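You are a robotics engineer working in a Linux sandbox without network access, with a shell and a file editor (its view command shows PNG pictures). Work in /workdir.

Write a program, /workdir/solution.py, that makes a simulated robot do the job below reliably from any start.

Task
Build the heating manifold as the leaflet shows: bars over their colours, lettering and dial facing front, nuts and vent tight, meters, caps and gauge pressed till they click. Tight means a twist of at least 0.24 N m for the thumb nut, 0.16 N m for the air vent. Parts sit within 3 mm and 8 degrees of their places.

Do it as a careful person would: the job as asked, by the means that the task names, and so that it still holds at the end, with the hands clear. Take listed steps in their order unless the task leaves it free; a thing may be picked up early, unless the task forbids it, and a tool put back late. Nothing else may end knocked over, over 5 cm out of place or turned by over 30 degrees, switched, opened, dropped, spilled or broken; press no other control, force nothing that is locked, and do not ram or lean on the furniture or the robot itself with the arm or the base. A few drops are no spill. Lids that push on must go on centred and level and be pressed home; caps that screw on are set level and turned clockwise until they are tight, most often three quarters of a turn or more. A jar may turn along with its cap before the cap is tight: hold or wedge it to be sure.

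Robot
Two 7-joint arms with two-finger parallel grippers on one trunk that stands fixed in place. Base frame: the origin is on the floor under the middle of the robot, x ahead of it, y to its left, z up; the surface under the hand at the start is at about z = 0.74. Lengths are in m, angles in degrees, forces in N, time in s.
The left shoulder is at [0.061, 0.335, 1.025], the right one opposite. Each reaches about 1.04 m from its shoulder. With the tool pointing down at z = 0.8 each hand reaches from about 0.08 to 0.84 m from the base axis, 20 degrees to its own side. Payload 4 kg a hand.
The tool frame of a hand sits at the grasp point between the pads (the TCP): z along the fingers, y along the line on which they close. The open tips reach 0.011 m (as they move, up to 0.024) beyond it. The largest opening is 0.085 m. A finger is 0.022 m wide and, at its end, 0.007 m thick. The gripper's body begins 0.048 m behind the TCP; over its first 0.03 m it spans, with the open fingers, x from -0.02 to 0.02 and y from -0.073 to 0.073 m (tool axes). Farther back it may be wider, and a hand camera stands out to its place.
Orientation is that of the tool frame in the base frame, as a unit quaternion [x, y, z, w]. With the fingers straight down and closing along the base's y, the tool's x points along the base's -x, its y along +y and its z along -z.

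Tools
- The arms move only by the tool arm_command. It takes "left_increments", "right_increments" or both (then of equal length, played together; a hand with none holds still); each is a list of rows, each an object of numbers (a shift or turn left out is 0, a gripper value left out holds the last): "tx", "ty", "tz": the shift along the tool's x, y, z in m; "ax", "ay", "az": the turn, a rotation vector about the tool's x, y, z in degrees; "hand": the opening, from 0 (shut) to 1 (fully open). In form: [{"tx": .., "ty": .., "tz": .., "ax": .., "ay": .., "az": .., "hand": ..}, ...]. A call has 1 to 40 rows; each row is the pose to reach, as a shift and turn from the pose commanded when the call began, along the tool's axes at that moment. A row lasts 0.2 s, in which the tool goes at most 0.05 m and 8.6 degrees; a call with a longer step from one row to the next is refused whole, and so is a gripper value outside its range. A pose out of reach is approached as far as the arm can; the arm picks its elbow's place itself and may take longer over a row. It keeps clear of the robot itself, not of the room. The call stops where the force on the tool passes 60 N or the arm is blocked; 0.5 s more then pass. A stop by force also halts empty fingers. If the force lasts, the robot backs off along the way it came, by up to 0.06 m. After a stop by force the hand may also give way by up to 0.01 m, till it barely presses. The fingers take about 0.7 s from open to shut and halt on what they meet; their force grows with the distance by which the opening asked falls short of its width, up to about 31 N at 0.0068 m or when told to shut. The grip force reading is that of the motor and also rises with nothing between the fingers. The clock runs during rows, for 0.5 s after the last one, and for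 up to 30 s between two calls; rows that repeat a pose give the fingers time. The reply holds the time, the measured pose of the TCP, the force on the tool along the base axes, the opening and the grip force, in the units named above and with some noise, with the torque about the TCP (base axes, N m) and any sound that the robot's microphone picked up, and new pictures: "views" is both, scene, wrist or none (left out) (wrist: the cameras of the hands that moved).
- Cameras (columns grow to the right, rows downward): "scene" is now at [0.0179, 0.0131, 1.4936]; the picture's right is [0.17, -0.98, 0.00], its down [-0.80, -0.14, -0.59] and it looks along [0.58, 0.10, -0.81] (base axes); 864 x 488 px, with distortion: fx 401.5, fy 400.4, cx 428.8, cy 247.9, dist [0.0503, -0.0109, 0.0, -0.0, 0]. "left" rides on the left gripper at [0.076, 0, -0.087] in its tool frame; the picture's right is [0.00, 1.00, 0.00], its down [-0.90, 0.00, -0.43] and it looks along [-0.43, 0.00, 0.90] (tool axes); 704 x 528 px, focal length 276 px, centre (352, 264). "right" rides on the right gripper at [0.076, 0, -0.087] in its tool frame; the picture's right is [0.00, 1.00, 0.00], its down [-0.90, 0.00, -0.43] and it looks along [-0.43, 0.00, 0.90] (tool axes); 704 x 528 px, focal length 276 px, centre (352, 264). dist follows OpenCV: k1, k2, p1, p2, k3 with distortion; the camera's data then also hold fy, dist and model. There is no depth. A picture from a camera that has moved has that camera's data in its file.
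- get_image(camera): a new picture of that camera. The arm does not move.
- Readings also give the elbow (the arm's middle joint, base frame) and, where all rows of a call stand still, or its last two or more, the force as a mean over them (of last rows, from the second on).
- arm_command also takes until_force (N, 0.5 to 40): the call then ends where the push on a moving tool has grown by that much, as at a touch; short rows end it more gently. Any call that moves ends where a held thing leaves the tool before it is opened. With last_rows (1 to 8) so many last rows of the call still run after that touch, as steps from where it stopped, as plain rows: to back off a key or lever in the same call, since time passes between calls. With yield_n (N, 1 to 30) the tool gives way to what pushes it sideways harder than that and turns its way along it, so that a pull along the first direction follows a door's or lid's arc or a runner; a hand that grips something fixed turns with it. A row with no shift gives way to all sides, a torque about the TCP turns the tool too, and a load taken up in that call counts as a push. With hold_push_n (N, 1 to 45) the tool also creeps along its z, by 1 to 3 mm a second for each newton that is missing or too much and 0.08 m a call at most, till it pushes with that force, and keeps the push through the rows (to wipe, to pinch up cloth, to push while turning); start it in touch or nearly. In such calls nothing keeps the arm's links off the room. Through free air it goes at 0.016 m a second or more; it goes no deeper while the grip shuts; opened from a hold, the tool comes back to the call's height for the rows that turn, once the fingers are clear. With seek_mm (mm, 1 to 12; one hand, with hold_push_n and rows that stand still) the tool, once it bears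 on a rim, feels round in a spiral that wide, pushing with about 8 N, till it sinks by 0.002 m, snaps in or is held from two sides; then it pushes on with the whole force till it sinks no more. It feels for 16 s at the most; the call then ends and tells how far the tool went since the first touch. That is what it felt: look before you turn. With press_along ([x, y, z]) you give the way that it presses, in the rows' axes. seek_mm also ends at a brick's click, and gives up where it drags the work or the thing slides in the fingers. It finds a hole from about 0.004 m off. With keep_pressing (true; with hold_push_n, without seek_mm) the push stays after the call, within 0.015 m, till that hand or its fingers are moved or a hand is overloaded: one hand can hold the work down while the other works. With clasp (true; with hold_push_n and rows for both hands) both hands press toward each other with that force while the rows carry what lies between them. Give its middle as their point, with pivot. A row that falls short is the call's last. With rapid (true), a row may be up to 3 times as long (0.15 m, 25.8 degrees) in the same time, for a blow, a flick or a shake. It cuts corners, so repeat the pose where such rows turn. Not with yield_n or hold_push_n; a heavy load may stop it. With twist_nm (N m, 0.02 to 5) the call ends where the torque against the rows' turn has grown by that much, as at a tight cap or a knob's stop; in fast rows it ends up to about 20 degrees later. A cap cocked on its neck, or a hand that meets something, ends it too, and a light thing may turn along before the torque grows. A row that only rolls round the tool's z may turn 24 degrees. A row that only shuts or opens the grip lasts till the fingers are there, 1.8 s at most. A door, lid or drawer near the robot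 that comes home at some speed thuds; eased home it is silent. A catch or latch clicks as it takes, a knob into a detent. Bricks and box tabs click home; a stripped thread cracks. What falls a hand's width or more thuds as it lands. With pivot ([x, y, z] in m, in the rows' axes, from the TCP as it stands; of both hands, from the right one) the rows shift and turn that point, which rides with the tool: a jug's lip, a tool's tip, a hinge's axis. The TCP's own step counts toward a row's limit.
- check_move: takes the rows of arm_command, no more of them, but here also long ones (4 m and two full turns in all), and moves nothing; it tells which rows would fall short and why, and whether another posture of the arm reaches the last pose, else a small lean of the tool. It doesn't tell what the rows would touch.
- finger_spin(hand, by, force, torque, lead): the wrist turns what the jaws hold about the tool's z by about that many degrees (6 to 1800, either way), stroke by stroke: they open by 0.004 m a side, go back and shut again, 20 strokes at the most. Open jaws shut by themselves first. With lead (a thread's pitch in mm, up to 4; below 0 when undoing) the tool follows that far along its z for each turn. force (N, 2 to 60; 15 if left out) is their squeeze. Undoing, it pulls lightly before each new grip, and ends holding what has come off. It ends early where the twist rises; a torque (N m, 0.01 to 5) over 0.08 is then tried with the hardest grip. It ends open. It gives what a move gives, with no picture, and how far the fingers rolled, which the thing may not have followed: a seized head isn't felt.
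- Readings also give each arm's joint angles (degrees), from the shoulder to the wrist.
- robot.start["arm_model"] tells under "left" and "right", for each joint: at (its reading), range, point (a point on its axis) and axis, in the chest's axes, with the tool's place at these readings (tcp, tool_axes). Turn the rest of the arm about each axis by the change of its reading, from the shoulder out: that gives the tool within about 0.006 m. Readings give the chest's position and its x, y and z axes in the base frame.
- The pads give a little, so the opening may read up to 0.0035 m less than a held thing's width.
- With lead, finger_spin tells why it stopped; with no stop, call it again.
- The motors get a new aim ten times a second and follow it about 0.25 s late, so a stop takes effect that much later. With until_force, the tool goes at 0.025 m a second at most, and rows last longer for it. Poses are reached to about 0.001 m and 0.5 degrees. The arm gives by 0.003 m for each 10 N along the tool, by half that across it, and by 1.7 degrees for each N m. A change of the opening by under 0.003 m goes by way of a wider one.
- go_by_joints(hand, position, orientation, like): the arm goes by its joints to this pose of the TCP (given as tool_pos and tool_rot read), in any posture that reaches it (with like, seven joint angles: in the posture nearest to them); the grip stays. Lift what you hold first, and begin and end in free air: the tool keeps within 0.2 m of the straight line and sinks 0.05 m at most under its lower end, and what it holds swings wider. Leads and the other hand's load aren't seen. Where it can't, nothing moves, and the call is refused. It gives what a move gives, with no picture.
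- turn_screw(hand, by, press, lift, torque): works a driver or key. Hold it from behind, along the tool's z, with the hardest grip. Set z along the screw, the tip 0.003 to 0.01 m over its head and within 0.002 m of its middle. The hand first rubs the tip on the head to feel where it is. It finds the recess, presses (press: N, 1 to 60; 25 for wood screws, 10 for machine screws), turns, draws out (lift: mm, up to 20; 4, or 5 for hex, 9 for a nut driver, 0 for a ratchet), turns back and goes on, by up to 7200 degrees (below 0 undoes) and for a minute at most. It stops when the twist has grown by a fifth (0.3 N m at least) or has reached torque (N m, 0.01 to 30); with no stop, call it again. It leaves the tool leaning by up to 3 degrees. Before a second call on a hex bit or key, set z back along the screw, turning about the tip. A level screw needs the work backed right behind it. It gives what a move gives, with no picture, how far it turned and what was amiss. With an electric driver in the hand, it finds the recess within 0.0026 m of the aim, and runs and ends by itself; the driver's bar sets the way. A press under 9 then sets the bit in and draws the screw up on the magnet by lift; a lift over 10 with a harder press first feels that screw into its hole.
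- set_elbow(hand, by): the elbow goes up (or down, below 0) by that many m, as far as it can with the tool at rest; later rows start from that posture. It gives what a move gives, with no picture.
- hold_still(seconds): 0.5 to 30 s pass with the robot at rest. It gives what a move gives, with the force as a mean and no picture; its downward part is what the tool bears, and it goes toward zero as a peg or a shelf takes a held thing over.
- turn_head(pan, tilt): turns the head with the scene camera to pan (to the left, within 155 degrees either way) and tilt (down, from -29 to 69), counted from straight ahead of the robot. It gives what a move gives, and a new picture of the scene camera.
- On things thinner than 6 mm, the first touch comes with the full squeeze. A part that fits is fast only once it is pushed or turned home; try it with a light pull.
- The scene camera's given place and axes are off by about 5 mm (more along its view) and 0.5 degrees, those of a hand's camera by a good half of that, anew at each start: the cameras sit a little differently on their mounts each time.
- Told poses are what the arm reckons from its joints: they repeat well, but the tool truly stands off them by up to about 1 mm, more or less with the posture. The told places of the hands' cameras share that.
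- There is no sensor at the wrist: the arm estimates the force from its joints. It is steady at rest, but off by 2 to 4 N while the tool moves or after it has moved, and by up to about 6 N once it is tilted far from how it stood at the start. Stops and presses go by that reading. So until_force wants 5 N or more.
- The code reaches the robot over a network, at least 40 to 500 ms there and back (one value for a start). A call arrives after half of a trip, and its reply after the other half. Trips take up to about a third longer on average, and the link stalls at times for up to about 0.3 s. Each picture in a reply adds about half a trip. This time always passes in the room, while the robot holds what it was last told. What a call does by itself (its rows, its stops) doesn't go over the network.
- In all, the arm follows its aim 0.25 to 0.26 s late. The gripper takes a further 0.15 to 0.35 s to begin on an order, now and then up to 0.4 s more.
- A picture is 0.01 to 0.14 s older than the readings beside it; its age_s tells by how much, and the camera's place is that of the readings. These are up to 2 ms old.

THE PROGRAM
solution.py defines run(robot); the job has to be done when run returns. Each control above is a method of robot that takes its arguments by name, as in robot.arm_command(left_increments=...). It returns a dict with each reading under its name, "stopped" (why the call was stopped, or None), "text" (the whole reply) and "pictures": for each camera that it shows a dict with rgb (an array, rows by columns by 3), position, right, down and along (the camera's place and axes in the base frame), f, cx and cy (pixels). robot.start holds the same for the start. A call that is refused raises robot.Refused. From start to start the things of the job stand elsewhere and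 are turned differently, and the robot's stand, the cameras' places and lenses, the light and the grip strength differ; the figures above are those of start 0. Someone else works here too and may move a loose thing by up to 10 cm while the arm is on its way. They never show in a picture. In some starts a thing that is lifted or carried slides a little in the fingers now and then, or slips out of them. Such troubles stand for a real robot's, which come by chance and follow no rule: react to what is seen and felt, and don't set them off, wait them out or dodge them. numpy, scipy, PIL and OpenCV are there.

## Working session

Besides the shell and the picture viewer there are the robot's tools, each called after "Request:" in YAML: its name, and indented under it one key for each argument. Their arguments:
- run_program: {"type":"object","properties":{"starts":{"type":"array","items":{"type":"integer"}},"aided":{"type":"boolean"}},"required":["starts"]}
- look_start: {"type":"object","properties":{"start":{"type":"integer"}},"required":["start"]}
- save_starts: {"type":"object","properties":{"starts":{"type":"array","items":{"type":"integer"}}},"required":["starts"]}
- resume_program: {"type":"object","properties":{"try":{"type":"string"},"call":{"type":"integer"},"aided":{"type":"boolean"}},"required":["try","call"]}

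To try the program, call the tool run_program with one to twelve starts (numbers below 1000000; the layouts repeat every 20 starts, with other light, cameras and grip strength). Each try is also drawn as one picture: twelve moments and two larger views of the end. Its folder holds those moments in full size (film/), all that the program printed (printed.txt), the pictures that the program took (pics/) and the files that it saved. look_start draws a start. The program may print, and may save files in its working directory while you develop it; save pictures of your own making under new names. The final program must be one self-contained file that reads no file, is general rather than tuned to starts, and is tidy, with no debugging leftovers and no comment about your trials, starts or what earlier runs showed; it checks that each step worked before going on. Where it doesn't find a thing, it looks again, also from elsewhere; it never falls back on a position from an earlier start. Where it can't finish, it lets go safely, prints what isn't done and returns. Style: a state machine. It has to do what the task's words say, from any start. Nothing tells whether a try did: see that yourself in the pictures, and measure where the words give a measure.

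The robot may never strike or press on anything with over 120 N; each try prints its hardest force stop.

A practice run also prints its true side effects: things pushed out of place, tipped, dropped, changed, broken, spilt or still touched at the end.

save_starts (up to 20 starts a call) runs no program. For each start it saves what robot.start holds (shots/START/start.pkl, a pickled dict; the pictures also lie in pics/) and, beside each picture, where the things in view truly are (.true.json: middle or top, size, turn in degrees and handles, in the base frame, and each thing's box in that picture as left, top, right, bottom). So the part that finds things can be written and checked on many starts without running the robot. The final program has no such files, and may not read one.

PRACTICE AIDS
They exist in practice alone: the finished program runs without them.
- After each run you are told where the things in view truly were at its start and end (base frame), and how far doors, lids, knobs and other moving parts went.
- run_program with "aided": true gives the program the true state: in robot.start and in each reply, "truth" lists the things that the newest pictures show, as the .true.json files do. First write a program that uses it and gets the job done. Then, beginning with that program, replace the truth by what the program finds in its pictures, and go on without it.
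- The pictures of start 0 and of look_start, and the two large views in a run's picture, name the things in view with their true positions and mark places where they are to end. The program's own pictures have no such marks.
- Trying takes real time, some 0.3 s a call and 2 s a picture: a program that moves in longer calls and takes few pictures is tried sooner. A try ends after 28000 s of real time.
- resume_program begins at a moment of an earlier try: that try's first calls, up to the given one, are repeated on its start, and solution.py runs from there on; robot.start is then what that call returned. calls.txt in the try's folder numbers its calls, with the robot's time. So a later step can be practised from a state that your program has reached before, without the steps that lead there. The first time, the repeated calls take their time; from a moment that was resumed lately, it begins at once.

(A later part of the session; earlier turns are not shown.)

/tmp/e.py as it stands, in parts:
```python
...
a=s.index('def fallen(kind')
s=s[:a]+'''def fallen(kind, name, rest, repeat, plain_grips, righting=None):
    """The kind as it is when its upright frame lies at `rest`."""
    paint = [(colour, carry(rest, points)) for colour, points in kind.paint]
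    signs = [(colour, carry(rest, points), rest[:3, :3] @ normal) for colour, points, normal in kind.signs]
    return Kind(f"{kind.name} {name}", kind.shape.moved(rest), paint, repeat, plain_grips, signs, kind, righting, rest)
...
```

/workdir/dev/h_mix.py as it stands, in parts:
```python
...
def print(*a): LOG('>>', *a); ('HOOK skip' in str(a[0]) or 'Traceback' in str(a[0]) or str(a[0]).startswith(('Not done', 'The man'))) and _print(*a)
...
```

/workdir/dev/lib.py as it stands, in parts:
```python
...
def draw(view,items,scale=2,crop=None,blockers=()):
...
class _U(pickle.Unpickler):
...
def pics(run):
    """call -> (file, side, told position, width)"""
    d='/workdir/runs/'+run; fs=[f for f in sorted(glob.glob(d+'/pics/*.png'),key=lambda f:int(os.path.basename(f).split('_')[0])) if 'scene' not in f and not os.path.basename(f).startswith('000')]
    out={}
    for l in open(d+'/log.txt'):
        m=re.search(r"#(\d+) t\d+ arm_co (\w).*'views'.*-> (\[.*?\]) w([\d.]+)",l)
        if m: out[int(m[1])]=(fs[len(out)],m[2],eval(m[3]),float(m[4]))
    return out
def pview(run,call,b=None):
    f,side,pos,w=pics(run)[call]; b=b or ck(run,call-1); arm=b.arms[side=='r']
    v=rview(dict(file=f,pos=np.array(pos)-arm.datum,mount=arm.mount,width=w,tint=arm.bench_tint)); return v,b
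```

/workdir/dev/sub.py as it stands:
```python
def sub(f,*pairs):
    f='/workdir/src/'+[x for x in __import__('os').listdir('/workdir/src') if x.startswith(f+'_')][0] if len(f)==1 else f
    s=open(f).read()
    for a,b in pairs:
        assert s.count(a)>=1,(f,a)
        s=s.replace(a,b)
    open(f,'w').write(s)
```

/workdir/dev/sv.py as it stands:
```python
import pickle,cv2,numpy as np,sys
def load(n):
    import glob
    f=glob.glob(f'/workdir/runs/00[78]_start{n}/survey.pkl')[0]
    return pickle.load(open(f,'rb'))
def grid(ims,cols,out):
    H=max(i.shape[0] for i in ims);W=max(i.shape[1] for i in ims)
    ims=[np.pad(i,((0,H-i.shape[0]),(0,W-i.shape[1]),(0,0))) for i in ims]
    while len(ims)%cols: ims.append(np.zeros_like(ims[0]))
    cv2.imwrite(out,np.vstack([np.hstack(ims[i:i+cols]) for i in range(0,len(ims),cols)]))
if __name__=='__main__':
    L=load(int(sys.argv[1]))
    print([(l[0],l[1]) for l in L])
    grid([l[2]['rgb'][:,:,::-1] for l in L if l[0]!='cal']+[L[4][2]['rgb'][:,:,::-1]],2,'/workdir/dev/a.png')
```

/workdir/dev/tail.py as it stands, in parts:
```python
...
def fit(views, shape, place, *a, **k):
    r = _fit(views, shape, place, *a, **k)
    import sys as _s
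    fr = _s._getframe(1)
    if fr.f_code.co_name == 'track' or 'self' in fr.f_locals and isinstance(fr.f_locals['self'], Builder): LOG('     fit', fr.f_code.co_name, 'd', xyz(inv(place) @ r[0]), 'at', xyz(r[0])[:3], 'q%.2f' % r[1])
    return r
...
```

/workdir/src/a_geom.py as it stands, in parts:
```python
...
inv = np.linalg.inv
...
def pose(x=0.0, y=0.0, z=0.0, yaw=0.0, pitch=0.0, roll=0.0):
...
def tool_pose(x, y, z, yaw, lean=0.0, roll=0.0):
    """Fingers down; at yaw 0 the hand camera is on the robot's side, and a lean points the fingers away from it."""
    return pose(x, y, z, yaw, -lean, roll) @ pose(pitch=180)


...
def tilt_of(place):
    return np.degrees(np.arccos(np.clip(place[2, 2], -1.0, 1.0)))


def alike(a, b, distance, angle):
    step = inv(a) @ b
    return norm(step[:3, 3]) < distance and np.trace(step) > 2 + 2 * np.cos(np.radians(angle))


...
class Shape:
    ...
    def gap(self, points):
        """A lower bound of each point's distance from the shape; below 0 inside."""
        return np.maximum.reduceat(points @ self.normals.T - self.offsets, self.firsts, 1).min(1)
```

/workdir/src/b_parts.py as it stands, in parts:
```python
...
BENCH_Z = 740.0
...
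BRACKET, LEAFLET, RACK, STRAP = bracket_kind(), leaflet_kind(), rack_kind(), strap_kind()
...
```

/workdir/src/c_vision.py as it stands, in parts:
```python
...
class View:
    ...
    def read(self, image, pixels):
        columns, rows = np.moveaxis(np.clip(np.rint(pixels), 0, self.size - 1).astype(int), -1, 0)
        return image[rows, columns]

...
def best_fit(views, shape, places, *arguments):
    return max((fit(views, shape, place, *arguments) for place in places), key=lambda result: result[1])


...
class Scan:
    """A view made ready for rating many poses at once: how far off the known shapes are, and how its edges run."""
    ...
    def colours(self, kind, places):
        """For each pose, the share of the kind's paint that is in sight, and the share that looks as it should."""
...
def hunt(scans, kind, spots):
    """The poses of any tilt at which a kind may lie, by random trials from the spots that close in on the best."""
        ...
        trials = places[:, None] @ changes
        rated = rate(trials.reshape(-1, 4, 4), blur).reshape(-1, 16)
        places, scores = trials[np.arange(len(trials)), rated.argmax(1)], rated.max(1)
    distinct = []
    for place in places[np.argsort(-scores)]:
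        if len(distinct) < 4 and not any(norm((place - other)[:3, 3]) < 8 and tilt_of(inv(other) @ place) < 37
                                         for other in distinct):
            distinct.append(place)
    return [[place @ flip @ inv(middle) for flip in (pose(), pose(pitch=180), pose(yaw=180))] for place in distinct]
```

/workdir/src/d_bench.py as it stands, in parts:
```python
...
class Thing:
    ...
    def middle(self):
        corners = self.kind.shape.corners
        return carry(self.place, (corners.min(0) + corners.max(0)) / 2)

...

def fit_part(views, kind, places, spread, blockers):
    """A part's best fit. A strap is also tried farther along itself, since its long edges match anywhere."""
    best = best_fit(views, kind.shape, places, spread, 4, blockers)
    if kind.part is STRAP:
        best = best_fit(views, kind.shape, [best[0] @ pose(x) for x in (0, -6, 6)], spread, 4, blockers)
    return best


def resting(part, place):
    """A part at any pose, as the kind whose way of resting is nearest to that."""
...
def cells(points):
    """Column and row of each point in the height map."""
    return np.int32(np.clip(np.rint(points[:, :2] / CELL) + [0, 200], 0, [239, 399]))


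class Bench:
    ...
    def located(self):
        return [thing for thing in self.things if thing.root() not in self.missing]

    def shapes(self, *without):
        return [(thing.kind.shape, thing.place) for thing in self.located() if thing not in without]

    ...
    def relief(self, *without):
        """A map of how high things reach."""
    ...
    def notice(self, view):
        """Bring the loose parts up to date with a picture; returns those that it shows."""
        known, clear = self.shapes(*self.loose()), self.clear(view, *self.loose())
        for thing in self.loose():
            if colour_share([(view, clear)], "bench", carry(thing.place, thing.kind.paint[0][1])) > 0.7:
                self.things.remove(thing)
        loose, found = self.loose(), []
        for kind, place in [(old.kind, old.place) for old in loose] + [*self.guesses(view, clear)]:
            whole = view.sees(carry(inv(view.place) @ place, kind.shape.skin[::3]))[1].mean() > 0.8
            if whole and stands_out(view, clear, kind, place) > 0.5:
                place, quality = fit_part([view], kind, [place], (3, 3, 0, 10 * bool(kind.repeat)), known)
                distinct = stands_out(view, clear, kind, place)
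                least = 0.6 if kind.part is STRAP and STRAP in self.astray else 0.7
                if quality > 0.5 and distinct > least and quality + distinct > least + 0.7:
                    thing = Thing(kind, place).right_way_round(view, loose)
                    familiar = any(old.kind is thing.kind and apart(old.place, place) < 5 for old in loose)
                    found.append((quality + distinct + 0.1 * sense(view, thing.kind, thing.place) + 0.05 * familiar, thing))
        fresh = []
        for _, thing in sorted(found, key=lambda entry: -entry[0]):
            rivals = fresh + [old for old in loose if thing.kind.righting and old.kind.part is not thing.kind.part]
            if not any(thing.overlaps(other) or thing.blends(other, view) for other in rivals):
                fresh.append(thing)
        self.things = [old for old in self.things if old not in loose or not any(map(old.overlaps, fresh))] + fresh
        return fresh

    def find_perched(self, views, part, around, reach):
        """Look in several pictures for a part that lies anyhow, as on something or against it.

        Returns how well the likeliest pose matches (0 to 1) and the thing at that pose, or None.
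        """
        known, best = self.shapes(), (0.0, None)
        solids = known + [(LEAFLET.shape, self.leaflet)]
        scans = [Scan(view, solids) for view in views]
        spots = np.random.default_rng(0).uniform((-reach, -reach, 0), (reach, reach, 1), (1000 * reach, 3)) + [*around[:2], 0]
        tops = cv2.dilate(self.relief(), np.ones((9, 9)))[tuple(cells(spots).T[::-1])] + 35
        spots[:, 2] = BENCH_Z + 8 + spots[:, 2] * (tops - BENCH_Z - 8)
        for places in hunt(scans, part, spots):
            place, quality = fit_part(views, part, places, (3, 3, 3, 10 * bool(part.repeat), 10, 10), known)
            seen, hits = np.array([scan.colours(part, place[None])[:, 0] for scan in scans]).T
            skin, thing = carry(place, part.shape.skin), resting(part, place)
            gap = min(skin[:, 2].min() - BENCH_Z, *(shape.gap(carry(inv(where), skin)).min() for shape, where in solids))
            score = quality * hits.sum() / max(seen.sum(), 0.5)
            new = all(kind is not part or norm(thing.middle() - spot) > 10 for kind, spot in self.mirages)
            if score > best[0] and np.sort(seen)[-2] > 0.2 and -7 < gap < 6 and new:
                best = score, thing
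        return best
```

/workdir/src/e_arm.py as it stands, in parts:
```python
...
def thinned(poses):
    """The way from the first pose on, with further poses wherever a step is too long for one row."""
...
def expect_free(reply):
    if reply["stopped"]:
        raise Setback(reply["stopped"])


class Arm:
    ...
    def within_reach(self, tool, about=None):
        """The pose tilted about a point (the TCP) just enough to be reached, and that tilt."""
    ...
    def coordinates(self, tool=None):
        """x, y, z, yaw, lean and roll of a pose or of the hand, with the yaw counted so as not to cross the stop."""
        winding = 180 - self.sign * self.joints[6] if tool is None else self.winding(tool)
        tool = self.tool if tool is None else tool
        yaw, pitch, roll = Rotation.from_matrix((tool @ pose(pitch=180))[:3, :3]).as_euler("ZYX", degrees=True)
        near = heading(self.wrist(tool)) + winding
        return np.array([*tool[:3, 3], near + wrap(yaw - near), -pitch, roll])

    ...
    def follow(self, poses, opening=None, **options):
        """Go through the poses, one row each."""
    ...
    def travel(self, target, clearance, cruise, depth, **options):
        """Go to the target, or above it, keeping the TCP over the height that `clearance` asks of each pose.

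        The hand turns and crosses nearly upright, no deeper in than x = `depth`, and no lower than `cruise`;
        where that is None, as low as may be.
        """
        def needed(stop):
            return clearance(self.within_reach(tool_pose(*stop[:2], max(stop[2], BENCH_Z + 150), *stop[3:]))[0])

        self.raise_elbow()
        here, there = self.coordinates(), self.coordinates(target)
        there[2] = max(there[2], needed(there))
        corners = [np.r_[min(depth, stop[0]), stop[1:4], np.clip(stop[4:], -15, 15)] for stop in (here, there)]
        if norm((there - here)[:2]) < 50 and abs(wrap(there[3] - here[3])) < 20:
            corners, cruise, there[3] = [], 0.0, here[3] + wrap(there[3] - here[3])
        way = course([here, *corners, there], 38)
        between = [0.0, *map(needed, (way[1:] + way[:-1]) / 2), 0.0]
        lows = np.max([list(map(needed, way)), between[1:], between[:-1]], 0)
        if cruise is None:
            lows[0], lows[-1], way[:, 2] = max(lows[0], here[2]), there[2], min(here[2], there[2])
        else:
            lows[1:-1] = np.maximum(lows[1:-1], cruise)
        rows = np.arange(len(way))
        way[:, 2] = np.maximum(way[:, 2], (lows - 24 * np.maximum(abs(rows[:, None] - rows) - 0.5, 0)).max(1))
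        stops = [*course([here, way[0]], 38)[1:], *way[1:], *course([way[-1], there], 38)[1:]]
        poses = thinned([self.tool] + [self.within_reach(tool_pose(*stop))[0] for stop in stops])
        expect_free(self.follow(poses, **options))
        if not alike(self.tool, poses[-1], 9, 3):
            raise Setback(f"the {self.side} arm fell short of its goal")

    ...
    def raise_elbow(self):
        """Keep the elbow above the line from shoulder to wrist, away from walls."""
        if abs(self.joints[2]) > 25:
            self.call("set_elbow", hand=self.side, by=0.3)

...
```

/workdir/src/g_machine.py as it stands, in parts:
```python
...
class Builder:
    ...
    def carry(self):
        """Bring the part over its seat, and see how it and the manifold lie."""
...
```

```bash
cd /workdir; tail -n +301 src/g_machine.py
```

```text
        arm = self.arm
        place = self.bench.match(self.picture(self.hover(self.plan)), job.thing, (2, 2, 0))
        if place is not None:
            job.thing.place = place
        try:
            self.enter(0)
        except Setback:
            if place is None:
                self.miss(job.thing)
                job.thing = None
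            raise
        job.sure, arm.clicked = True, False
        if job.twist and not job.fast:
            return self.tighten
        if job.clicks and not job.fast:
            self.tries += 1
            job.fast = bool(arm.line(raised(arm.tool, 4), 0.8, until_force=6)["stopped"])
            return self.release if job.fast else self.press
        return self.release

    def set_down(self):
        """Stand the part on the bench, or put it back where it came from."""
        plan = self.plan
        entry = 13 if plan.result.holder else 5
        self.follow_slide(self.picture(raised(plan.goal @ inv(self.held), entry + 20)))
        self.lower(entry, beyond=2.0 if plan.result.holder else 0.3)
        self.held = None
        self.bench.things.append(plan.result)
        self.withdraw()
        return self.choose

    # -- when a step has gone wrong, and the end

    def recover(self):
        """Get the hand free, with the part put back if it still has it."""
        arm, plan, job = self.arm, self.plan, self.job
        if self.held is not None:
            arm.grip(0)
            if self.holds():
                self.failed.append((arm, plan.goal @ plan.grip.place))
                plan.goal, plan.result = plan.thing.place, plan.thing
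                return self.set_down
            held, self.held = self.held, None
            self.bench.astray.add(plan.thing.kind.part)
            if not plan.result and alike(arm.tool @ held, plan.goal, job.entry + 8, 30):
                self.set_on(Thing(job.kind, plan.goal))
                self.clues += [arm.tool[:3, 3], plan.thing.place[:3, 3]]
            else:
                self.clues += list(np.linspace(arm.tool[:3, 3], plan.thing.place[:3, 3], 3))
            self.spots, self.inside = None, False
        elif plan:
            self.failed.append((arm, plan.thing.place @ plan.grip.place))
            if self.inside and (plan.rough or plan.thing.holder is plan.thing):
                self.bench.mirages += [(plan.thing.kind.part, plan.thing.middle())] * (len(self.failed) > 2)
                self.miss(plan.thing)
        self.withdraw()
        return self.choose

    def finish(self):
        """Let go, move the hands clear and tell what isn't done."""
        try:
            if self.held is not None:
                self.arm.line(raised(self.arm.tool, BENCH_Z - self.arm.tool[2, 3]), 5, until_force=6)
                self.held = None
            if self.inside:
                self.withdraw()
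            for arm in self.arms:
                self.park(arm)
        except Setback as setback:
            print(f"The hands could not be parked: {setback}")
        undone = [job.name for job in self.jobs if not job.done]
        print("Not done: " + ", ".join(undone) if undone else "The manifold is built.")

    # -- bookkeeping

    def base(self):
        """What carries the present job's part."""
        return self.job.base.thing if self.job.base else self.bench.bracket

    def seat_place(self):
        return self.base().place @ self.job.seat

    def plan_move(self, thing, arms):
        job, planner = self.job, Planner(self.bench, arms, thing, self.failed)
        if thing.kind.part is not job.kind:
            return planner.aside()
        return planner.next_move(raised(self.seat_place(), job.thread), job.entry)

    def set_on(self, thing):
        job = self.job
        job.thing, job.fast, job.turning, job.sure = thing, not job.clicks and not job.twist, False, False
        thing.holder = self.bench.bracket
        self.bench.things.append(thing)

    def lacking(self):
        """The kinds of which fewer parts are known than the leaflet calls for."""
        wanted, known = [job.kind for job in self.jobs], [thing.kind.part for thing in self.bench.things]
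        return {kind for kind in wanted if known.count(kind) < wanted.count(kind)}

    def miss(self, thing):
        """Note that a part is not where it was."""
        bench = self.bench
        print(f"{self.job.name}: the {thing.kind.name} is not where it was")
        if thing.holder and thing.holder.kind is STAND and thing.kind not in bench.astray:
            bench.missing.append(thing.holder)
        elif thing in bench.things:
            bench.things.remove(thing)
            bench.missing += [bench.rack] * (thing.holder is bench.rack)
        bench.astray.add(thing.kind.part)
        self.tries += 1
        self.clues.insert(0, thing.place[:3, 3])
        self.spots = None
        return self.choose

    def miss_manifold(self):
        self.bench.missing.append(self.bench.bracket)
        self.clues, self.spots = [self.bench.bracket.place[:3, 3]], None

    def search_spots(self):
        """Places to look at, each with the hand's winding: the clues, then the whole bench from two sides."""
        bench = self.bench
        area = list(carry(bench.leaflet, dots((-400, -240, -100), (-500, -260, 0, 240, 460), [0])))
        if self.clues:
            area += list(carry(bench.bracket.place, dots((-60, 60), [0], [0])))
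        area.sort(key=lambda spot: norm(spot - (self.clues or [self.arm.tool[:3, 3]])[0]))
        return [(spot, 180) for spot in self.clues + area] + [(spot, 280) for spot in area]

    # -- motions

    def use(self, arm):
        for other in self.arms:
            if other is not arm or arm.twisted():
                self.park(other)
        self.arm = arm

    def park(self, arm):
        """Let an arm wait high at its own side."""
        if not arm.parked:
            self.arm, self.inside = arm, False
            self.travel(tool_pose(350, self.bench.leaflet[1, 3] + arm.sign * 400, BENCH_Z + 330, 180))
            arm.raise_elbow()
            if arm.twisted():
                arm.untwist()
            arm.parked = True

    def travel(self, target, **options):
        """Move the working arm clear of everything on the bench; a part is carried no higher than need be."""
        arm, bench, loaded = self.arm, self.bench, self.held is not None
        body = gripper_shape(round(arm.width)).skin
        body = np.vstack([body, carry(self.held, self.plan.thing.kind.shape.skin) if loaded
                          else gripper_shape(FULL_OPENING).skin])
        relief = cv2.dilate(bench.relief(), cv2.getStructuringElement(cv2.MORPH_ELLIPSE, (7, 7)))
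        unknown = 145 if bench.missing else 38 if self.spots or not loaded else 0
        relief = np.maximum(relief, BENCH_Z + unknown)

        def clearance(tool):
            points = carry(tool, body)
            return tool[2, 3] + (relief[tuple(cells(points).T[::-1])] - points[:, 2]).max() + 12

        depth = bench.leaflet[0, 3] - 20 - (0.7 * self.plan.thing.kind.shape.radius if loaded else 0)
        arm.travel(target, clearance, None if loaded else BENCH_Z + 140, depth, **options)

    def picture(self, target):
        self.travel(target, views="wrist")
        return self.arm.view()

    def views_around(self, spot, height, windings):
        """Pictures of a spot by the nearer hand, one for each winding."""
        self.use(self.arms[0 if spot[1] > 0 else 1])
        x, y = max(spot[0], 380), spot[1]
        outward = np.array([x, y]) - self.arm.shoulder[:2]
        for winding in windings:
            yield self.picture(tool_pose(x, y, height, heading(outward) + winding, -15 * (norm(outward) > 420)))

    def look_at_dial(self, thing):
        """Tell from the side which way a gauge that has been astray faces."""
        tools = [tool_pose(*thing.middle() + [0, 0, 70], yaw_of(thing.place) + side, 10) for side in (90, -90)]
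        seen = thing.right_way_round(self.picture(min(tools, key=lambda tool: abs(self.arm.winding(tool) - 180))), [thing])
        thing.kind, thing.place = seen.kind, seen.place

    def views_of(self, thing):
        """Pictures of a part on the manifold: the last one taken, if any, then two from other sides."""
        if self.arm.side in self.arm.reply.get("pictures", {}):
            yield self.arm.view()
        self.use(self.arms[0 if thing.place[1, 3] > 0 else 1])
        for winding in (110, 250):
            yaw = heading(thing.place[:3, 3] - self.arm.shoulder) + winding
            view = self.picture(tool_pose(*thing.place[:3, 3] + [0, 0, 90], yaw))
            if self.bench.track(view, self.base(), 10) is None:
                self.miss_manifold()
                raise Setback("the manifold is not where it was")
            yield view

    @staticmethod
    def hover(plan):
        return plan.thing.place @ plan.grip.place @ pose(z=-reach_in(plan.thing.kind, plan.grip) - 20)

    def enter(self, rise):
        """Put the fingers round the part and close them, in a pose from which the hand can still rise."""
        arm, plan = self.arm, self.plan
        thing, grip = plan.thing, plan.grip
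        higher = raised(thing.place @ grip.place, rise)
        tool = raised(arm.within_reach(higher, (higher @ grip.pinch())[:3, 3])[0], -rise)
        if apart(arm.tool, self.hover(plan)) > 15 or not alike(arm.tool, self.hover(plan), 80, 12):
            self.travel(self.hover(plan))
        arm.grip(grip.opening)
        self.inside = True
        expect_free(arm.line(tool @ pose(z=-reach_in(thing.kind, grip)), 20))
        arm.line(tool, 5, until_force=12)
        if not alike(arm.tool, tool, 3.5, 5):
            raise Setback("the fingers met something")
        arm.grip(0)
        self.check_hold()

    def holds(self):
        width = self.plan.grip.width
        return abs(self.arm.width - width) < (max(width - 6, 4) if self.plan.rough else 4)

    def check_hold(self):
        if not self.holds():
            raise Setback(f"the fingers are {self.arm.width:.0f} mm apart, and not on the part")

    def follow_slide(self, view):
        """See how far the part has slid in the fingers."""
        self.check_hold()
        pinch = self.plan.grip.pinch()
        shape = self.plan.thing.kind.shape.moved(inv(pinch) @ self.held)
        start = self.arm.tool @ pinch
        spread = (2, 0.4, 2, 0, 2.5)
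        seeds = [raised(start, -drop) for drop in (0, 5, 10, 15)] + [start @ pose(x) for x in (-6, 6)]
        fits = [fit([view], shape, seed, spread, 4) for seed in seeds]
        place, quality = max(fits, key=lambda result: result[1] + 0.08 * (result is fits[0]))
        if place is not fits[0][0]:
            place, quality = fit([view], shape, place, spread, 4)
        slide = inv(start) @ place
        if quality > 0.4 and (abs(slide[0, 3]) > 1.6 or abs(slide[2, 3]) > 2 or tilt_of(slide) > 3.5):
            self.held = pinch @ slide @ inv(pinch) @ self.held

    def lower(self, entry, short=4.5, beyond=2.0):
        """Let the part down to its goal, feeling for the way in if it meets a rim; tells whether it got there."""
        arm, goal = self.arm, self.plan.goal
        arm.clicked = False
        above, below = raised(goal, entry + 3), raised(goal, -beyond)
        expect_free(arm.line(above @ inv(self.held), 10, above[:3, 3]))
        arm.line(below @ inv(self.held), 2.5, goal[:3, 3], until_force=8)
        self.check_hold()
        if not arm.clicked and (arm.tool @ self.held - goal)[2, 3] > short and entry > 5:
            arm.follow([arm.tool] * 5, hold_push_n=12, seek_mm=4, press_along=(-arm.tool[2, :3]).tolist(), views="wrist")
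            self.follow_slide(arm.view())
        return arm.clicked or (arm.tool @ self.held - goal)[2, 3] < short + 1

    def turn(self, yaw, opening, sink=0.0):
        """Set the fingers, swing the hand round the part's axis to this yaw and tell the twist that it meets there.

        The motion is taken from where the hand stands: a part that bends it aside must not be steered against.
        """
        arm, grip, thing = self.arm, self.plan.grip, self.job.thing
        here = wrap(yaw_of(inv(thing.place) @ arm.tool @ inv(grip.place)))
        tools = [thing.place @ pose(z=-share * sink, yaw=here + share * (yaw - here)) @ grip.place
                 for share in np.linspace(0, 1, int(abs(yaw - here) / (8 if opening else 4)) + 2)]
        tools = [arm.within_reach(tool, (tool @ grip.pinch())[:3, 3])[0] for tool in tools]
        expect_free(arm.follow([arm.tool @ inv(tools[0]) @ tool for tool in tools], opening))
        thing.place = raised(thing.place, -sink)
        if opening < grip.width:
            self.check_hold()
        return arm.reply[arm.side + "_ft_torque"][2]

    def withdraw(self):
        """Let go, back out along the fingers, rise clear of everything and open wide for a picture."""
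        arm, plan = self.arm, self.plan
        if self.inside:
            arm.grip(max(plan.grip.opening, arm.width))
            arm.line(arm.tool @ pose(z=-reach_in(plan.thing.kind, plan.grip)), 8)
            self.inside = False
        self.travel(raised(arm.tool, 15))
        arm.grip(FULL_OPENING, views="wrist")


def run(robot):
    builder = Builder(robot)
    builder.run(builder.choose)
```

```bash
cd /workdir; cat dev/mk.py dev/sub.py dev/lib.py; cat dev/h_mix.py; cat dev/t28.py; ls dev; ls /tmp/t3*; ls runs | tail -30
```

```text
"""mk.py [final] [ck=path] [state=name] [hook=file]"""
import sys,glob
src=''.join(open(f).read() for f in sorted(glob.glob('/workdir/src/[a-z]_*.py')))
if 'final' not in sys.argv:
    cfg=dict(a.split('=',1) for a in sys.argv[1:])
    if 'ck' in cfg: cfg['ck']=sorted(glob.glob('/workdir/runs/'+cfg['ck']+'*'))[0]; print(cfg['ck'])
    hook=open('/workdir/dev/'+cfg['hook']).read() if 'hook' in cfg else ''
    src+=open('/workdir/dev/tail.py').read().replace('__CFG__',repr(cfg)).replace('__HOOK__',hook)
open('/workdir/solution.py','w').write(src); compile(src,'s','exec')
def sub(f,*pairs):
    f='/workdir/src/'+[x for x in __import__('os').listdir('/workdir/src') if x.startswith(f+'_')][0] if len(f)==1 else f
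    s=open(f).read()
    for a,b in pairs:
        assert s.count(a)>=1,(f,a)
        s=s.replace(a,b)
    open(f,'w').write(s)
import glob,pickle,sys,time,json,re,os,builtins
exec(''.join(open(f).read() for f in sorted(glob.glob('/workdir/src/[a-z]_*.py'))))
sys.path.insert(0,'/workdir/dev')
from sv import load,grid as sheet
np.set_printoptions(suppress=True,precision=2,linewidth=170)
builtins._G=globals()
KINDS={v.name:v for v in list(globals().values())+FALLEN if isinstance(v,Kind)}
def mkview(l,mount=None,tint=None,block=()):
    tag,side,p,tool,w,truth=l
    if side=='scene': v=View(p,camera_place(p),block)
    else:
        t=frame((camera_place(p)@inv(MOUNT))[:3,:3],tool[:3,3])
        v=View(p,t@(MOUNT if mount is None else mount),[(gripper_shape(round(w),False),t)],tint); v.tool=t
    v.rgb=np.ascontiguousarray(p['rgb']); v.tag=tag; v.side=side
    return v
def xyz(T): return np.r_[T[:3,3],wrap(yaw_of(T))]
def draw(view,items,scale=2,crop=None,blockers=()):
    im=cv2.resize(view.rgb[:,:,::-1],None,fx=scale,fy=scale,interpolation=cv2.INTER_CUBIC).copy(); U=[]
    for shape,place in items:
        if not shape.drawn: continue
        _,uv,_=view.outline(shape,inv(view.place)@place,blockers); U.append(uv)
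        for u in (uv+0.5)*scale-0.5: cv2.circle(im,tuple(np.round(u*16).astype(int)),10,(0,255,0),-1,cv2.LINE_AA,4)
    if crop is not None and sum(map(len,U)):
        U=np.vstack(U); lo=np.maximum((U.min(0)-crop)*scale,0).astype(int); hi=((U.max(0)+crop)*scale).astype(int); im=im[lo[1]:hi[1],lo[0]:hi[0]]
    return im
def records(): return pickle.load(open('/workdir/dev/ds.pk','rb'))
def rview(r):
    p=json.load(open(r['file'][:-3]+'json')); p['rgb']=cv2.imread(r['file'])[:,:,::-1].copy()
    t=frame((camera_place(p)@inv(MOUNT))[:3,:3],r['pos'])
    v=View(p,t@r['mount'],[(gripper_shape(round(r['width']),False),t)],r['tint']); v.tool=t; v.rgb=p['rgb']; return v
def rbench(r):
    b=Bench(); b.missing=[]; b.leaflet=r['leaflet']; T=lambda g,h=None:[Thing(globals()[n],p.copy(),h) for n,p in r[g] if n!='STAND']
    b.bracket.place=r['manifold'][0][1]; b.things=[b.bracket]+T('manifold',b.bracket)[1:]+T('holders')+T('stock',b.rack)+T('loose'); return b
class _U(pickle.Unpickler):
    def persistent_load(s,i): return None if i in('robot','reply') else KINDS[i]
def ck(run,call):
    """builder at the last checkpoint at or before a call"""
    fs=sorted((f for f in glob.glob(f'/workdir/runs/{run}/ck/*.pk') if int(os.path.basename(f)[:4])<=call),key=lambda f:(os.path.basename(f)[:4],os.path.getmtime(f)))
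    B=_U(open(fs[-1],"rb")).load(); B.bench.mirages=getattr(B.bench,"mirages",[]); return B
def pics(run):
    """call -> (file, side, told position, width)"""
    d='/workdir/runs/'+run; fs=[f for f in sorted(glob.glob(d+'/pics/*.png'),key=lambda f:int(os.path.basename(f).split('_')[0])) if 'scene' not in f and not os.path.basename(f).startswith('000')]
    out={}
    for l in open(d+'/log.txt'):
        m=re.search(r"#(\d+) t\d+ arm_co (\w).*'views'.*-> (\[.*?\]) w([\d.]+)",l)
        if m: out[int(m[1])]=(fs[len(out)],m[2],eval(m[3]),float(m[4]))
    return out
def pview(run,call,b=None):
    f,side,pos,w=pics(run)[call]; b=b or ck(run,call-1); arm=b.arms[side=='r']
    v=rview(dict(file=f,pos=np.array(pos)-arm.datum,mount=arm.mount,width=w,tint=arm.bench_tint)); return v,b
import random
DROP = dict(done=set(), drag=set(), armed=None, searches=0, rng=None)
_carry0, _follow0, _search0, _choose1, _move0, _seton0 = Builder.carry, Arm.follow, Builder.search, Builder.choose, Builder.plan_move, Builder.set_on
def rng(self):
    if DROP['rng'] is None: DROP['rng'] = random.Random(int(self.bench.bracket.place[0, 3]) + int(CFG.get('seed', 0)))
    return DROP['rng']
def carry_(self):
    chance = dict(e.split(':') for e in CFG.get('p', '').split(',') if e)
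    p = next((float(v) for k, v in chance.items() if k in self.job.name), 0 if 'bar' in self.job.name else float(CFG.get('rest', 0.3)))
    if self.job.name not in DROP['done']:
        DROP['done'].add(self.job.name); DROP['searches'] = 0
        if rng(self).random() < p: DROP['armed'] = self
    return _carry0(self)
def follow_(self, poses, opening=None, **options):
    b = DROP['armed']
    if b is None: return _follow0(self, poses, opening, **options)
    DROP['armed'] = None
    k = min(rng(b).randrange(3, 12), len(poses) - 1)
    poses = (poses + [poses[-1]] * 3)[:k + 3]; rows = []
    for i, tool in enumerate(poses[:40]):
        step = inv(self.tool) @ tool; turn = Rotation.from_matrix(step[:3, :3]).as_rotvec(degrees=True)
        rows.append(dict(zip(("tx", "ty", "tz", "ax", "ay", "az"), map(float, [*step[:3, 3] / 1000, *turn]))))
        if i >= k - 2: rows[-1]['hand'] = min(1.0, (b.plan.grip.width + 6) / 85)
    self.call("arm_command", **{self.side + "_increments": rows})
    self.grip(0)
    LOG('>> HOOK drop', b.job.name, np.round(poses[k][:3, 3]).tolist())
    raise Setback('slip')
def skip(self, why):
    if 'bar' in self.job.name: print('HOOK skip', self.job.name, why); raise StopIteration
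    print('HOOK skip', self.job.name, why); self.jobs.remove(self.job); self.tries, self.failed, self.spots, self.clues = 0, [], None, []
    DROP['searches'] = 0
def search_(self):
    DROP['searches'] += 1
    if DROP['searches'] > 9 and self.job.name in DROP['done']:
        skip(self, 'not found'); return self.choose
    return _search0(self)
def choose_(self):
    if self.job and self.job in self.jobs and self.tries >= 11: skip(self, 'tries')
    return _choose1(self)
def move_(self, thing, arms):
    key = (self.job.name, thing.kind.name)
    if key not in DROP['drag'] and not thing.holder:
        DROP['drag'].add(key)
        if rng(self).random() < float(CFG.get('drag', 0)) * (3 if thing.kind.rest is not None else 1): DROP['want'] = key
    if DROP.get('want') == key:
        plan = Planner(self.bench, arms, thing, self.failed).to_drag()
        if plan:
            if len(arms) == 1: DROP['want'] = None; LOG('>> HOOK drag', thing.kind.name, xyz(thing.place), 'to', xyz(plan.goal))
            return plan
    return _move0(self, thing, arms)
def seton_(self, thing):
    _seton0(self, thing)
    if self.job.twist and not CFG.get('tight'): self.job.fast = True
def print(*a): LOG('>>', *a); ('HOOK skip' in str(a[0]) or 'Traceback' in str(a[0]) or str(a[0]).startswith(('Not done', 'The man'))) and _print(*a)
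Builder.carry, Arm.follow, Builder.search, Builder.choose, Builder.plan_move, Builder.set_on = carry_, follow_, search_, choose_, move_, seton_
"""hunt on the search pairs: t28.py from to [filter]"""
exec(open('/workdir/dev/lib.py').read())
D=pickle.load(open('/workdir/dev/ds2.pk','rb')); R={}
for i,(run,n,calls,name,tr) in list(enumerate(D))[int(sys.argv[1]):int(sys.argv[2])]:
    if len(sys.argv)>3 and str(i) not in sys.argv[3].split(','): continue
    f=glob.glob(f'/workdir/runs/{run}/ck/{n:04d}_search.pk')[0]; B=_U(open(f,'rb')).load(); b=B.bench; part=KINDS[name]; b.mirages=[]
    spot=B.spots[0][0]; views=[pview(run,c,B)[0] for c in calls]
    b.things=[t for t in b.things if not (t.kind is part and 'bar' in name)]; b.missing=[]
    old=[t.place for t in b.things if t.kind.part is part]
    for v in views: b.notice(v)
    new=[t for t in b.things if t.kind.part is part and all(apart(t.place,p)>12 for p in old)]
    b.things=[t for t in b.things if t not in new]
    t0=time.time(); s,t=b.find_perched(views,part,spot,130)
    print(i,run[9:],n,name[:6],'N:'+new[0].kind.name[len(name):] if new else '-', 's%.2f'%s, t and (t.kind.name[len(name):],t.middle().round().astype(int).tolist(),round(tilt_of(t.place)), 'd%.0f'%norm(t.middle()-new[0].middle()) if new else tr and 'T%.0f t%s'%(norm(t.middle()-tr[:3]),tr[4])),flush=True)
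a.png
b.png
ba.py
c.png
cal0.pkl
cal1.pkl
cal_0.pkl
cal_1.pkl
cal_10.pkl
cal_12.pkl
cal_14.pkl
cal_16.pkl
cal_19.pkl
cal_2.pkl
cal_3.pkl
cal_4.pkl
cal_5.pkl
cal_7.pkl
crop.py
ds.pk
ds.py
ds2.pk
ds2.py
ev.sh
evs.sh
fl.sh
geo.py
h1.py
h_drop.py
h_mix.py
klib.py
lg.sh
lib.py
m0.png
m1.png
m2.png
m3.png
m4.png
meas.py
mk.py
mlib.py
mont.py
pv.py
slides.py
sub.py
sv.py
t1.py
t10.py
t11.py
t12.py
t13.py
t14.py
t15.py
t16.py
t17.py
t18.py
t19.py
t2.py
t20.py
t21.py
t22.py
t23.py
t24.py
t25.py
t26.py
t27.py
t28.py
t29.py
t3.py
t32.py
t4.py
t5.py
t6.py
t7.py
t8.py
t9.py
tab.py
tail.py
tl.sh
vis0.py
why.py
/tmp/t30.py
/tmp/t31.py
/tmp/t33.py
023_start209
023_start211
023_start212
023_start214
023_start215
023_start219
024_start300
024_start301
024_start302
024_start303
024_start304
024_start305
024_start306
024_start307
024_start308
024_start309
024_start310
024_start313
026_start114
026_start116
026_start118
026_start119
026_start12
026_start215
026_start217
026_start301
026_start303
026_start305
026_start306
026_start309
```

```bash
cd /workdir; cp -r src src_v3; cat > /tmp/e1.py <<'EOF'
import sys; sys.path.insert(0,'/workdir/dev')
from sub import sub
sub('e',('''        poses = thinned([self.tool] + [self.within_reach(tool_pose(*stop))[0] for stop in stops])
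        expect_free(self.follow(poses, **options))
        if not alike(self.tool, poses[-1], 9, 3):
''','''        poses = [self.within_reach(tool_pose(*stop))[0] for stop in stops] or [self.tool]
        while poses:
            leg = list(itertools.takewhile(lambda tool: alike(poses[0], tool, np.inf, 62), poses))
            poses = poses[len(leg):]
            self.raise_elbow()
            expect_free(self.follow(thinned([self.tool] + leg), **({} if poses else options)))
        if not alike(self.tool, leg[-1], 9, 3):
'''),
('''        self.raise_elbow()
        here, there = self.coordinates(), self.coordinates(target)
''','''        here, there = self.coordinates(), self.coordinates(target)
'''),
('''        where that is None, as low as may be.
''','''        where that is None, as low as may be. A turn makes the elbow sag, so a long one is taken in legs.
'''))
sub('c',('''    return [[place @ flip @ inv(middle) for flip in (pose(), pose(pitch=180), pose(yaw=180))] for place in distinct]''',
'''    return [place @ flip @ inv(middle) for place in distinct for flip in (pose(), pose(pitch=180), pose(yaw=180))]'''))
sub('d',('''        for places in hunt(scans, part, spots):
            place, quality = fit_part(views, part, places, (3,''','''        for seed in hunt(scans, part, spots):
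            place, quality = fit_part(views, part, seed, (3,'''),
('''def fit_part(views, kind, places, spread, blockers):''','''def fit_part(views, kind, place, spread, blockers):'''),
('''    best = best_fit(views, kind.shape, places, spread, 4, blockers)
''','''    best = fit(views, kind.shape, place, spread, 4, blockers)
'''),
('''fit_part([view], kind, [place], (3''','''fit_part([view], kind, place, (3'''))
EOF
python /tmp/e1.py; cat dev/tail.py | head -80; cat dev/fl.sh dev/lg.sh; dev/fl.sh 026_start114 495 512
```

```text
# ---- development harness
import pickle, os, time, io, traceback
CFG = dict(__CFG__)
class Proxy:
    def __init__(s, robot, n): s._r, s.n, s.start, s.Refused, s.last = robot, n, robot.start, robot.Refused, None
    def __getattr__(s, name):
        f = getattr(s._r, name)
        def g(**k):
            s.n += 1
            try: r = f(**k)
            except s._r.Refused as e:
                LOG(f'   #{s.n} {name} REFUSED {e}'); raise
            s.last = r
            side = k.get('hand') or ('left' if 'left_increments' in k else 'right')
            opt = {a: (np.round(b, 2).tolist() if isinstance(b, (list, float)) else b) for a, b in k.items() if 'increments' not in a and a not in ('hand', 'position', 'orientation', 'like')}
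            rows = k.get(side + '_increments')
            extra = [l for l in r['text'].split('\n') if l.split(':')[0] not in r and l.strip() and not l.startswith(('time_s', 'stopped'))]
            other = {a: b for a, b in r.items() if not a.startswith(('left', 'right', 'chest', 'head', 'time_s', 'text', 'pictures', 'truth', 'stopped'))}
            if r.get('truth'): TRUTH(r['truth'])
            if side + '_tool_pos' in r:
                LOG(f"   #{s.n} t{r['time_s']:.0f} {name[:6]} {side[0]} n{len(rows or [])} {opt} -> {np.round(1000*np.array(r[side+'_tool_pos']),1).tolist()} w{1000*r[side+'_gripper_width']:.1f} F{r[side+'_ft_force']} g{r[side+'_finger_force']:.0f} T{r[side+'_ft_torque'][2]} j3,7 {r[side+'_joint angles'][2]:.0f},{r[side+'_joint angles'][6]:.0f} ey{1000*r[side+'_elbow'][1]:.0f} {(r['stopped'] or '').split('; the commanded')[0].replace('the force on the tool changed by as much as was asked','TOUCH').replace('stopped in row','@')} {other or ''} {extra or ''}")
            return r
        return g
_SEEN = []
def TRUTH(t):
    things = t['things'] if isinstance(t, dict) and 'things' in t else t
    if isinstance(things, dict): things = [x for v in things.values() for x in (v['things'] if isinstance(v, dict) else v)]
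    for x in things:
        if 'centre' not in x: continue
        key = (x['name'], np.r_[1000 * np.array(x['centre']), x['yaw'], x['tilt']])
        if not any(n == key[0] and abs(v - key[1])[:3].max() < 1.5 and abs(v[4] - key[1][4]) < 2 and (abs(v[3] - key[1][3]) < 2 or 'nut' not in n and 'vent' not in n) for n, v in _SEEN):
            _SEEN.append(key); LOG('        T', key[0], np.round(key[1]).astype(int).tolist())
_LOGF = []
def LOG(*a):
    if not _LOGF: _LOGF.append(open('log.txt', 'w'))
    _print(*a, file=_LOGF[0], flush=True)
_print = print
def print(*a):
    _print(*a); LOG('>>', *a)
def xyz(T): return np.round(np.r_[T[:3, 3], wrap(yaw_of(T)), tilt_of(T)], 1).tolist()
KINDS = {v.name: v for v in list(globals().values()) + FALLEN if isinstance(v, Kind)}
class Pk(pickle.Pickler):
    def persistent_id(s, o):
        if isinstance(o, Proxy): return 'robot'
        if isinstance(o, Kind): return o.name
        if isinstance(o, dict) and 'pictures' in o: return 'reply'
    def reducer_override(s, o):
        if isinstance(o, type) and globals().get(o.__name__) is o and o.__name__ in ('Builder', 'Arm', 'Bench', 'Thing', 'Job', 'Plan', 'View', 'Shape', 'Prism', 'Grip', 'Way', 'Sign'):
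            return eval, (f"__import__('builtins')._G['{o.__name__}']",)
        return NotImplemented
def unpk(path, robot):
    import builtins; builtins._G = globals()
    class U(pickle.Unpickler):
        def persistent_load(s, i): return robot if i == 'robot' else None if i == 'reply' else KINDS[i]
    return U(open(path, 'rb')).load()
def wrap_state(name):
    f = getattr(Builder, name)
    def g(self, *a):
        os.makedirs('ck', exist_ok=True)
        with open(f'ck/{self.robot.n:04d}_{name}.pk', 'wb') as o: Pk(o).dump(self)
        t = time.process_time(); LOG(f'[{self.robot.n}] {name} {self.job.name if self.job else ""}')
        r = f(self, *a)
        if name in ('choose', 'approach', 'regrip') and self.job and self.plan and self.plan.arm:
            p = self.plan; c = p.arm.coordinates(p.thing.place @ p.grip.place)
            LOG('     plan', self.job.name, p.arm.side, p.thing.kind.name, xyz(p.thing.place), 'hand yaw %.0f lean %.0f' % (c[3], c[4]), 'RELAY ' + p.result.kind.name + str(xyz(p.result.place)) if p.result else '', 'cpu', round(time.process_time() - t, 1))
        if name in ('calibrate', 'search', 'examine'):
            LOG('     ', 'lacking', [k.name for k in self.lacking()], 'missing', [t.kind.name for t in self.bench.missing], 'leaflet', xyz(self.bench.leaflet)[:2], 'datum', [round(a.datum[2], 1) for a in self.arms], 'cpu', round(time.process_time() - t, 1))
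            for t in self.bench.things:
                if name == 'calibrate' or t.kind.part in self.bench.astray and t.holder in (None, t): LOG('     ', t.kind.name, xyz(t.place))
        return r
    g.__name__ = name
    setattr(Builder, name, g)
for _n in 'survey calibrate search examine choose approach drag grasp carry seat press tighten release inspect regrip set_down recover finish'.split(): wrap_state(_n)
_fit = fit
def fit(views, shape, place, *a, **k):
    r = _fit(views, shape, place, *a, **k)
    import sys as _s
    fr = _s._getframe(1)
#!/bin/bash
# fl.sh run from to : truth, plans and messages between two calls
bash /workdir/dev/lg.sh $1 $2 $3 170 | awk '/^\[[0-9]+\]/{n=$1; st=$2} /^#/{n=$1} /^T |^>>|^plan/{ if ($0!=last) print n, $0; last=$0 } /^\[[0-9]+\] (search|drag|set_down|regrip)/{printf "%s%s ", $2, $1}' | sed -e 's/cpu.*//' -e 's/hand yaw //' -e 's/; the commanded.*//' -e 's/\.[0-9]\([],]\)/\1/g' -e 's/manifold //' -e 's/plan [a-z ]*[0-9]* \(left\|right\)/plan \1/' | awk '{k=$0; sub(/^[^ ]* /,"",k); if (k!=last) print; last=k}' | cut -c1-${4:-150}
#!/bin/bash
# lg.sh run from to [width] : log lines between two call numbers, compact
awk -v a=$2 -v b=$3 '{ if (match($0,/^ +#[0-9]+/)) {n=substr($1,2)+0} else if (match($0,/^\[[0-9]+\]/)) {n=substr($1,2)+0.5} } n>=a && n<=b+0.4' /workdir/runs/$1/log.txt | sed -e 's/arm_co //' -e "s/'until_force'/uf/" -e "s/{'views': 'wrist'}/pic/" -e 's/ {} / /' -e 's/(\(left\|right\) hand)//' -e 's/^ *//' -e 's/, /,/g' -e 's/ ey[-0-9]*//' -e 's/\.0\([],]\)/\1/g' | cut -c1-${4:-150}bash: dev/fl.sh: Permission denied
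```

```bash
cd /workdir; bash dev/fl.sh 026_start114 470 530; cat > /tmp/t34.py <<'EOF'
"""debug find_perched at an examine: run call"""
exec(open('/workdir/dev/lib.py').read())
run,n=sys.argv[1],int(sys.argv[2])
B=_U(open(glob.glob(f'/workdir/runs/{run}/ck/{n:04d}_examine.pk')[0],'rb')).load(); b=B.bench
part,spot=B.suspect.kind.part,B.suspect.middle(); print(part.name,B.suspect.kind.name,spot,tilt_of(B.suspect.place))
calls=[c for c in pics(run) if c>n][:3]; views=[pview(run,c,B)[0] for c in calls]
known=b.shapes(); solids=known+[(LEAFLET.shape,b.leaflet)]; scans=[Scan(v,solids) for v in views]; reach=30
spots = np.random.default_rng(0).uniform((-reach, -reach, 0), (reach, reach, 1), (1000 * reach, 3)) + [*spot[:2], 0]
tops = cv2.dilate(b.relief(), np.ones((9, 9)))[tuple(cells(spots).T[::-1])] + 35
spots[:, 2] = BENCH_Z + 8 + spots[:, 2] * (tops - BENCH_Z - 8)
res=[]
for seed in hunt(scans,part,spots)+[B.suspect.place@(B.suspect.kind.rest if B.suspect.kind.rest is not None else pose())]:
    place, quality = fit_part(views, part, seed, (3, 3, 3, 10 * bool(part.repeat), 10, 10), known)
    seen, hits = np.array([scan.colours(part, place[None])[:, 0] for scan in scans]).T
    skin, thing = carry(place, part.shape.skin), resting(part, place)
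    gaps=[skin[:, 2].min() - BENCH_Z]+[shape.gap(carry(inv(where), skin)).min() for shape, where in solids]
    k=np.argmin(gaps)
    print('q%.2f c%.2f'%(quality,hits.sum()/max(seen.sum(),.5)),seen,'gap %.1f'%gaps[k],(['bench']+[t.kind.name for t in b.located()]+['leaflet'])[k],thing.kind.name,thing.middle().round(),round(tilt_of(thing.place)))
    res.append((quality*hits.sum()/max(seen.sum(),.5),place))
best=max(res,key=lambda r:r[0])[1]
cv2.imwrite('/tmp/a.png',np.hstack([cv2.resize(draw(v,[(part.shape,best)],2,40,known),(420,420)) for v in views]))
EOF
python /tmp/t34.py 026_start114 $(ls runs/026_start114/ck | grep examine | awk -F_ '$1>495 && $1<510{print $1+0}' | head -1)
```

```text
#470 T red lock collar [359,-131,778,-160,1]
#471 T red lock collar [359,-130,761,-161,1]
#472 T red lock collar [360,-130,753,-161,1]
[477] plan right collar [360,-130,740,90,0] 210 lean -0  
#478 plan right collar [360,-129,740,90,0] 210 lean -0  
#482 T red lock collar [360,-130,774,-162,0]
[483] T red lock collar [592,95,907,175,0]
[484] T red lock collar [591,96,890,175,1]
#485 T red lock collar [592,95,824,175,0]
[490] plan right gauge [732,-355,745,-90,0] 270 lean 0  
#491 plan right gauge [732,-354,745,-90,0] 270 lean 0  
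#498 >> HOOK drop gauge [693,-280,833]
#498 >> gauge: slip
search[501] #503 >> hunt 130 gauge s0.75  on its back [675,-307,768] 4
#507 >> hunt 30 gauge s0.00
search[507] #510 >> hunt 130 gauge s0.00
search[510] #513 >> hunt 130 gauge s0.35  on its other rim [680,-312,782] 35
search[513] #515 >> hunt 130 gauge s0.47  on its back [673,-306,780] 39
#519 >> hunt 30 gauge s0.00
search[519] #522 >> hunt 130 gauge s0.00
search[522] #525 >> hunt 130 gauge s0.40  [677,-328,791] 14
search[525] #528 >> hunt 130 gauge s0.12  on its other rim [561,69,772] 41
search[528] 
gauge gauge on its back [ 675.13 -307.48  768.29] 4.135933913919679
q0.51 c0.89 [0.56 0.56 0.56] gap -8.5 rack gauge on its back [ 682. -297.  765.] 32
q0.17 c0.25 [0.67 0.67 0.67] gap -8.5 rack gauge on its back [ 682. -297.  763.] 33
q0.49 c0.89 [0.56 0.56 0.56] gap -8.5 rack gauge on its face [ 682. -297.  765.] 32
q0.50 c0.82 [0.69 0.69 0.69] gap -8.5 rack gauge on its back [ 678. -303.  764.] 24
q0.17 c0.20 [0.83 0.83 0.83] gap -8.4 rack gauge on its back [ 678. -302.  763.] 21
q0.50 c0.82 [0.69 0.69 0.69] gap -8.5 rack gauge on its face [ 678. -303.  764.] 24
q0.45 c0.89 [0.56 0.56 0.56] gap -8.5 rack gauge on its back [ 670. -305.  764.] 33
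q0.18 c0.25 [0.67 0.67 0.67] gap -8.5 rack gauge on its back [ 672. -303.  763.] 39
q0.48 c0.89 [0.56 0.56 0.56] gap -8.5 rack gauge on its face [ 669. -305.  765.] 33
q0.41 c0.89 [0.56 0.56 0.56] gap -8.5 rack gauge on its back [ 678. -286.  764.] 27
q0.14 c0.20 [0.83 0.83 0.83] gap -8.4 rack gauge on its back [ 678. -286.  765.] 26
q0.44 c0.88 [0.51 0.51 0.51] gap -8.5 rack gauge on its face [ 678. -286.  764.] 27
q0.59 c0.96 [1. 1. 1.] gap 0.0 rack gauge on its back [ 676. -307.  768.] 1
```

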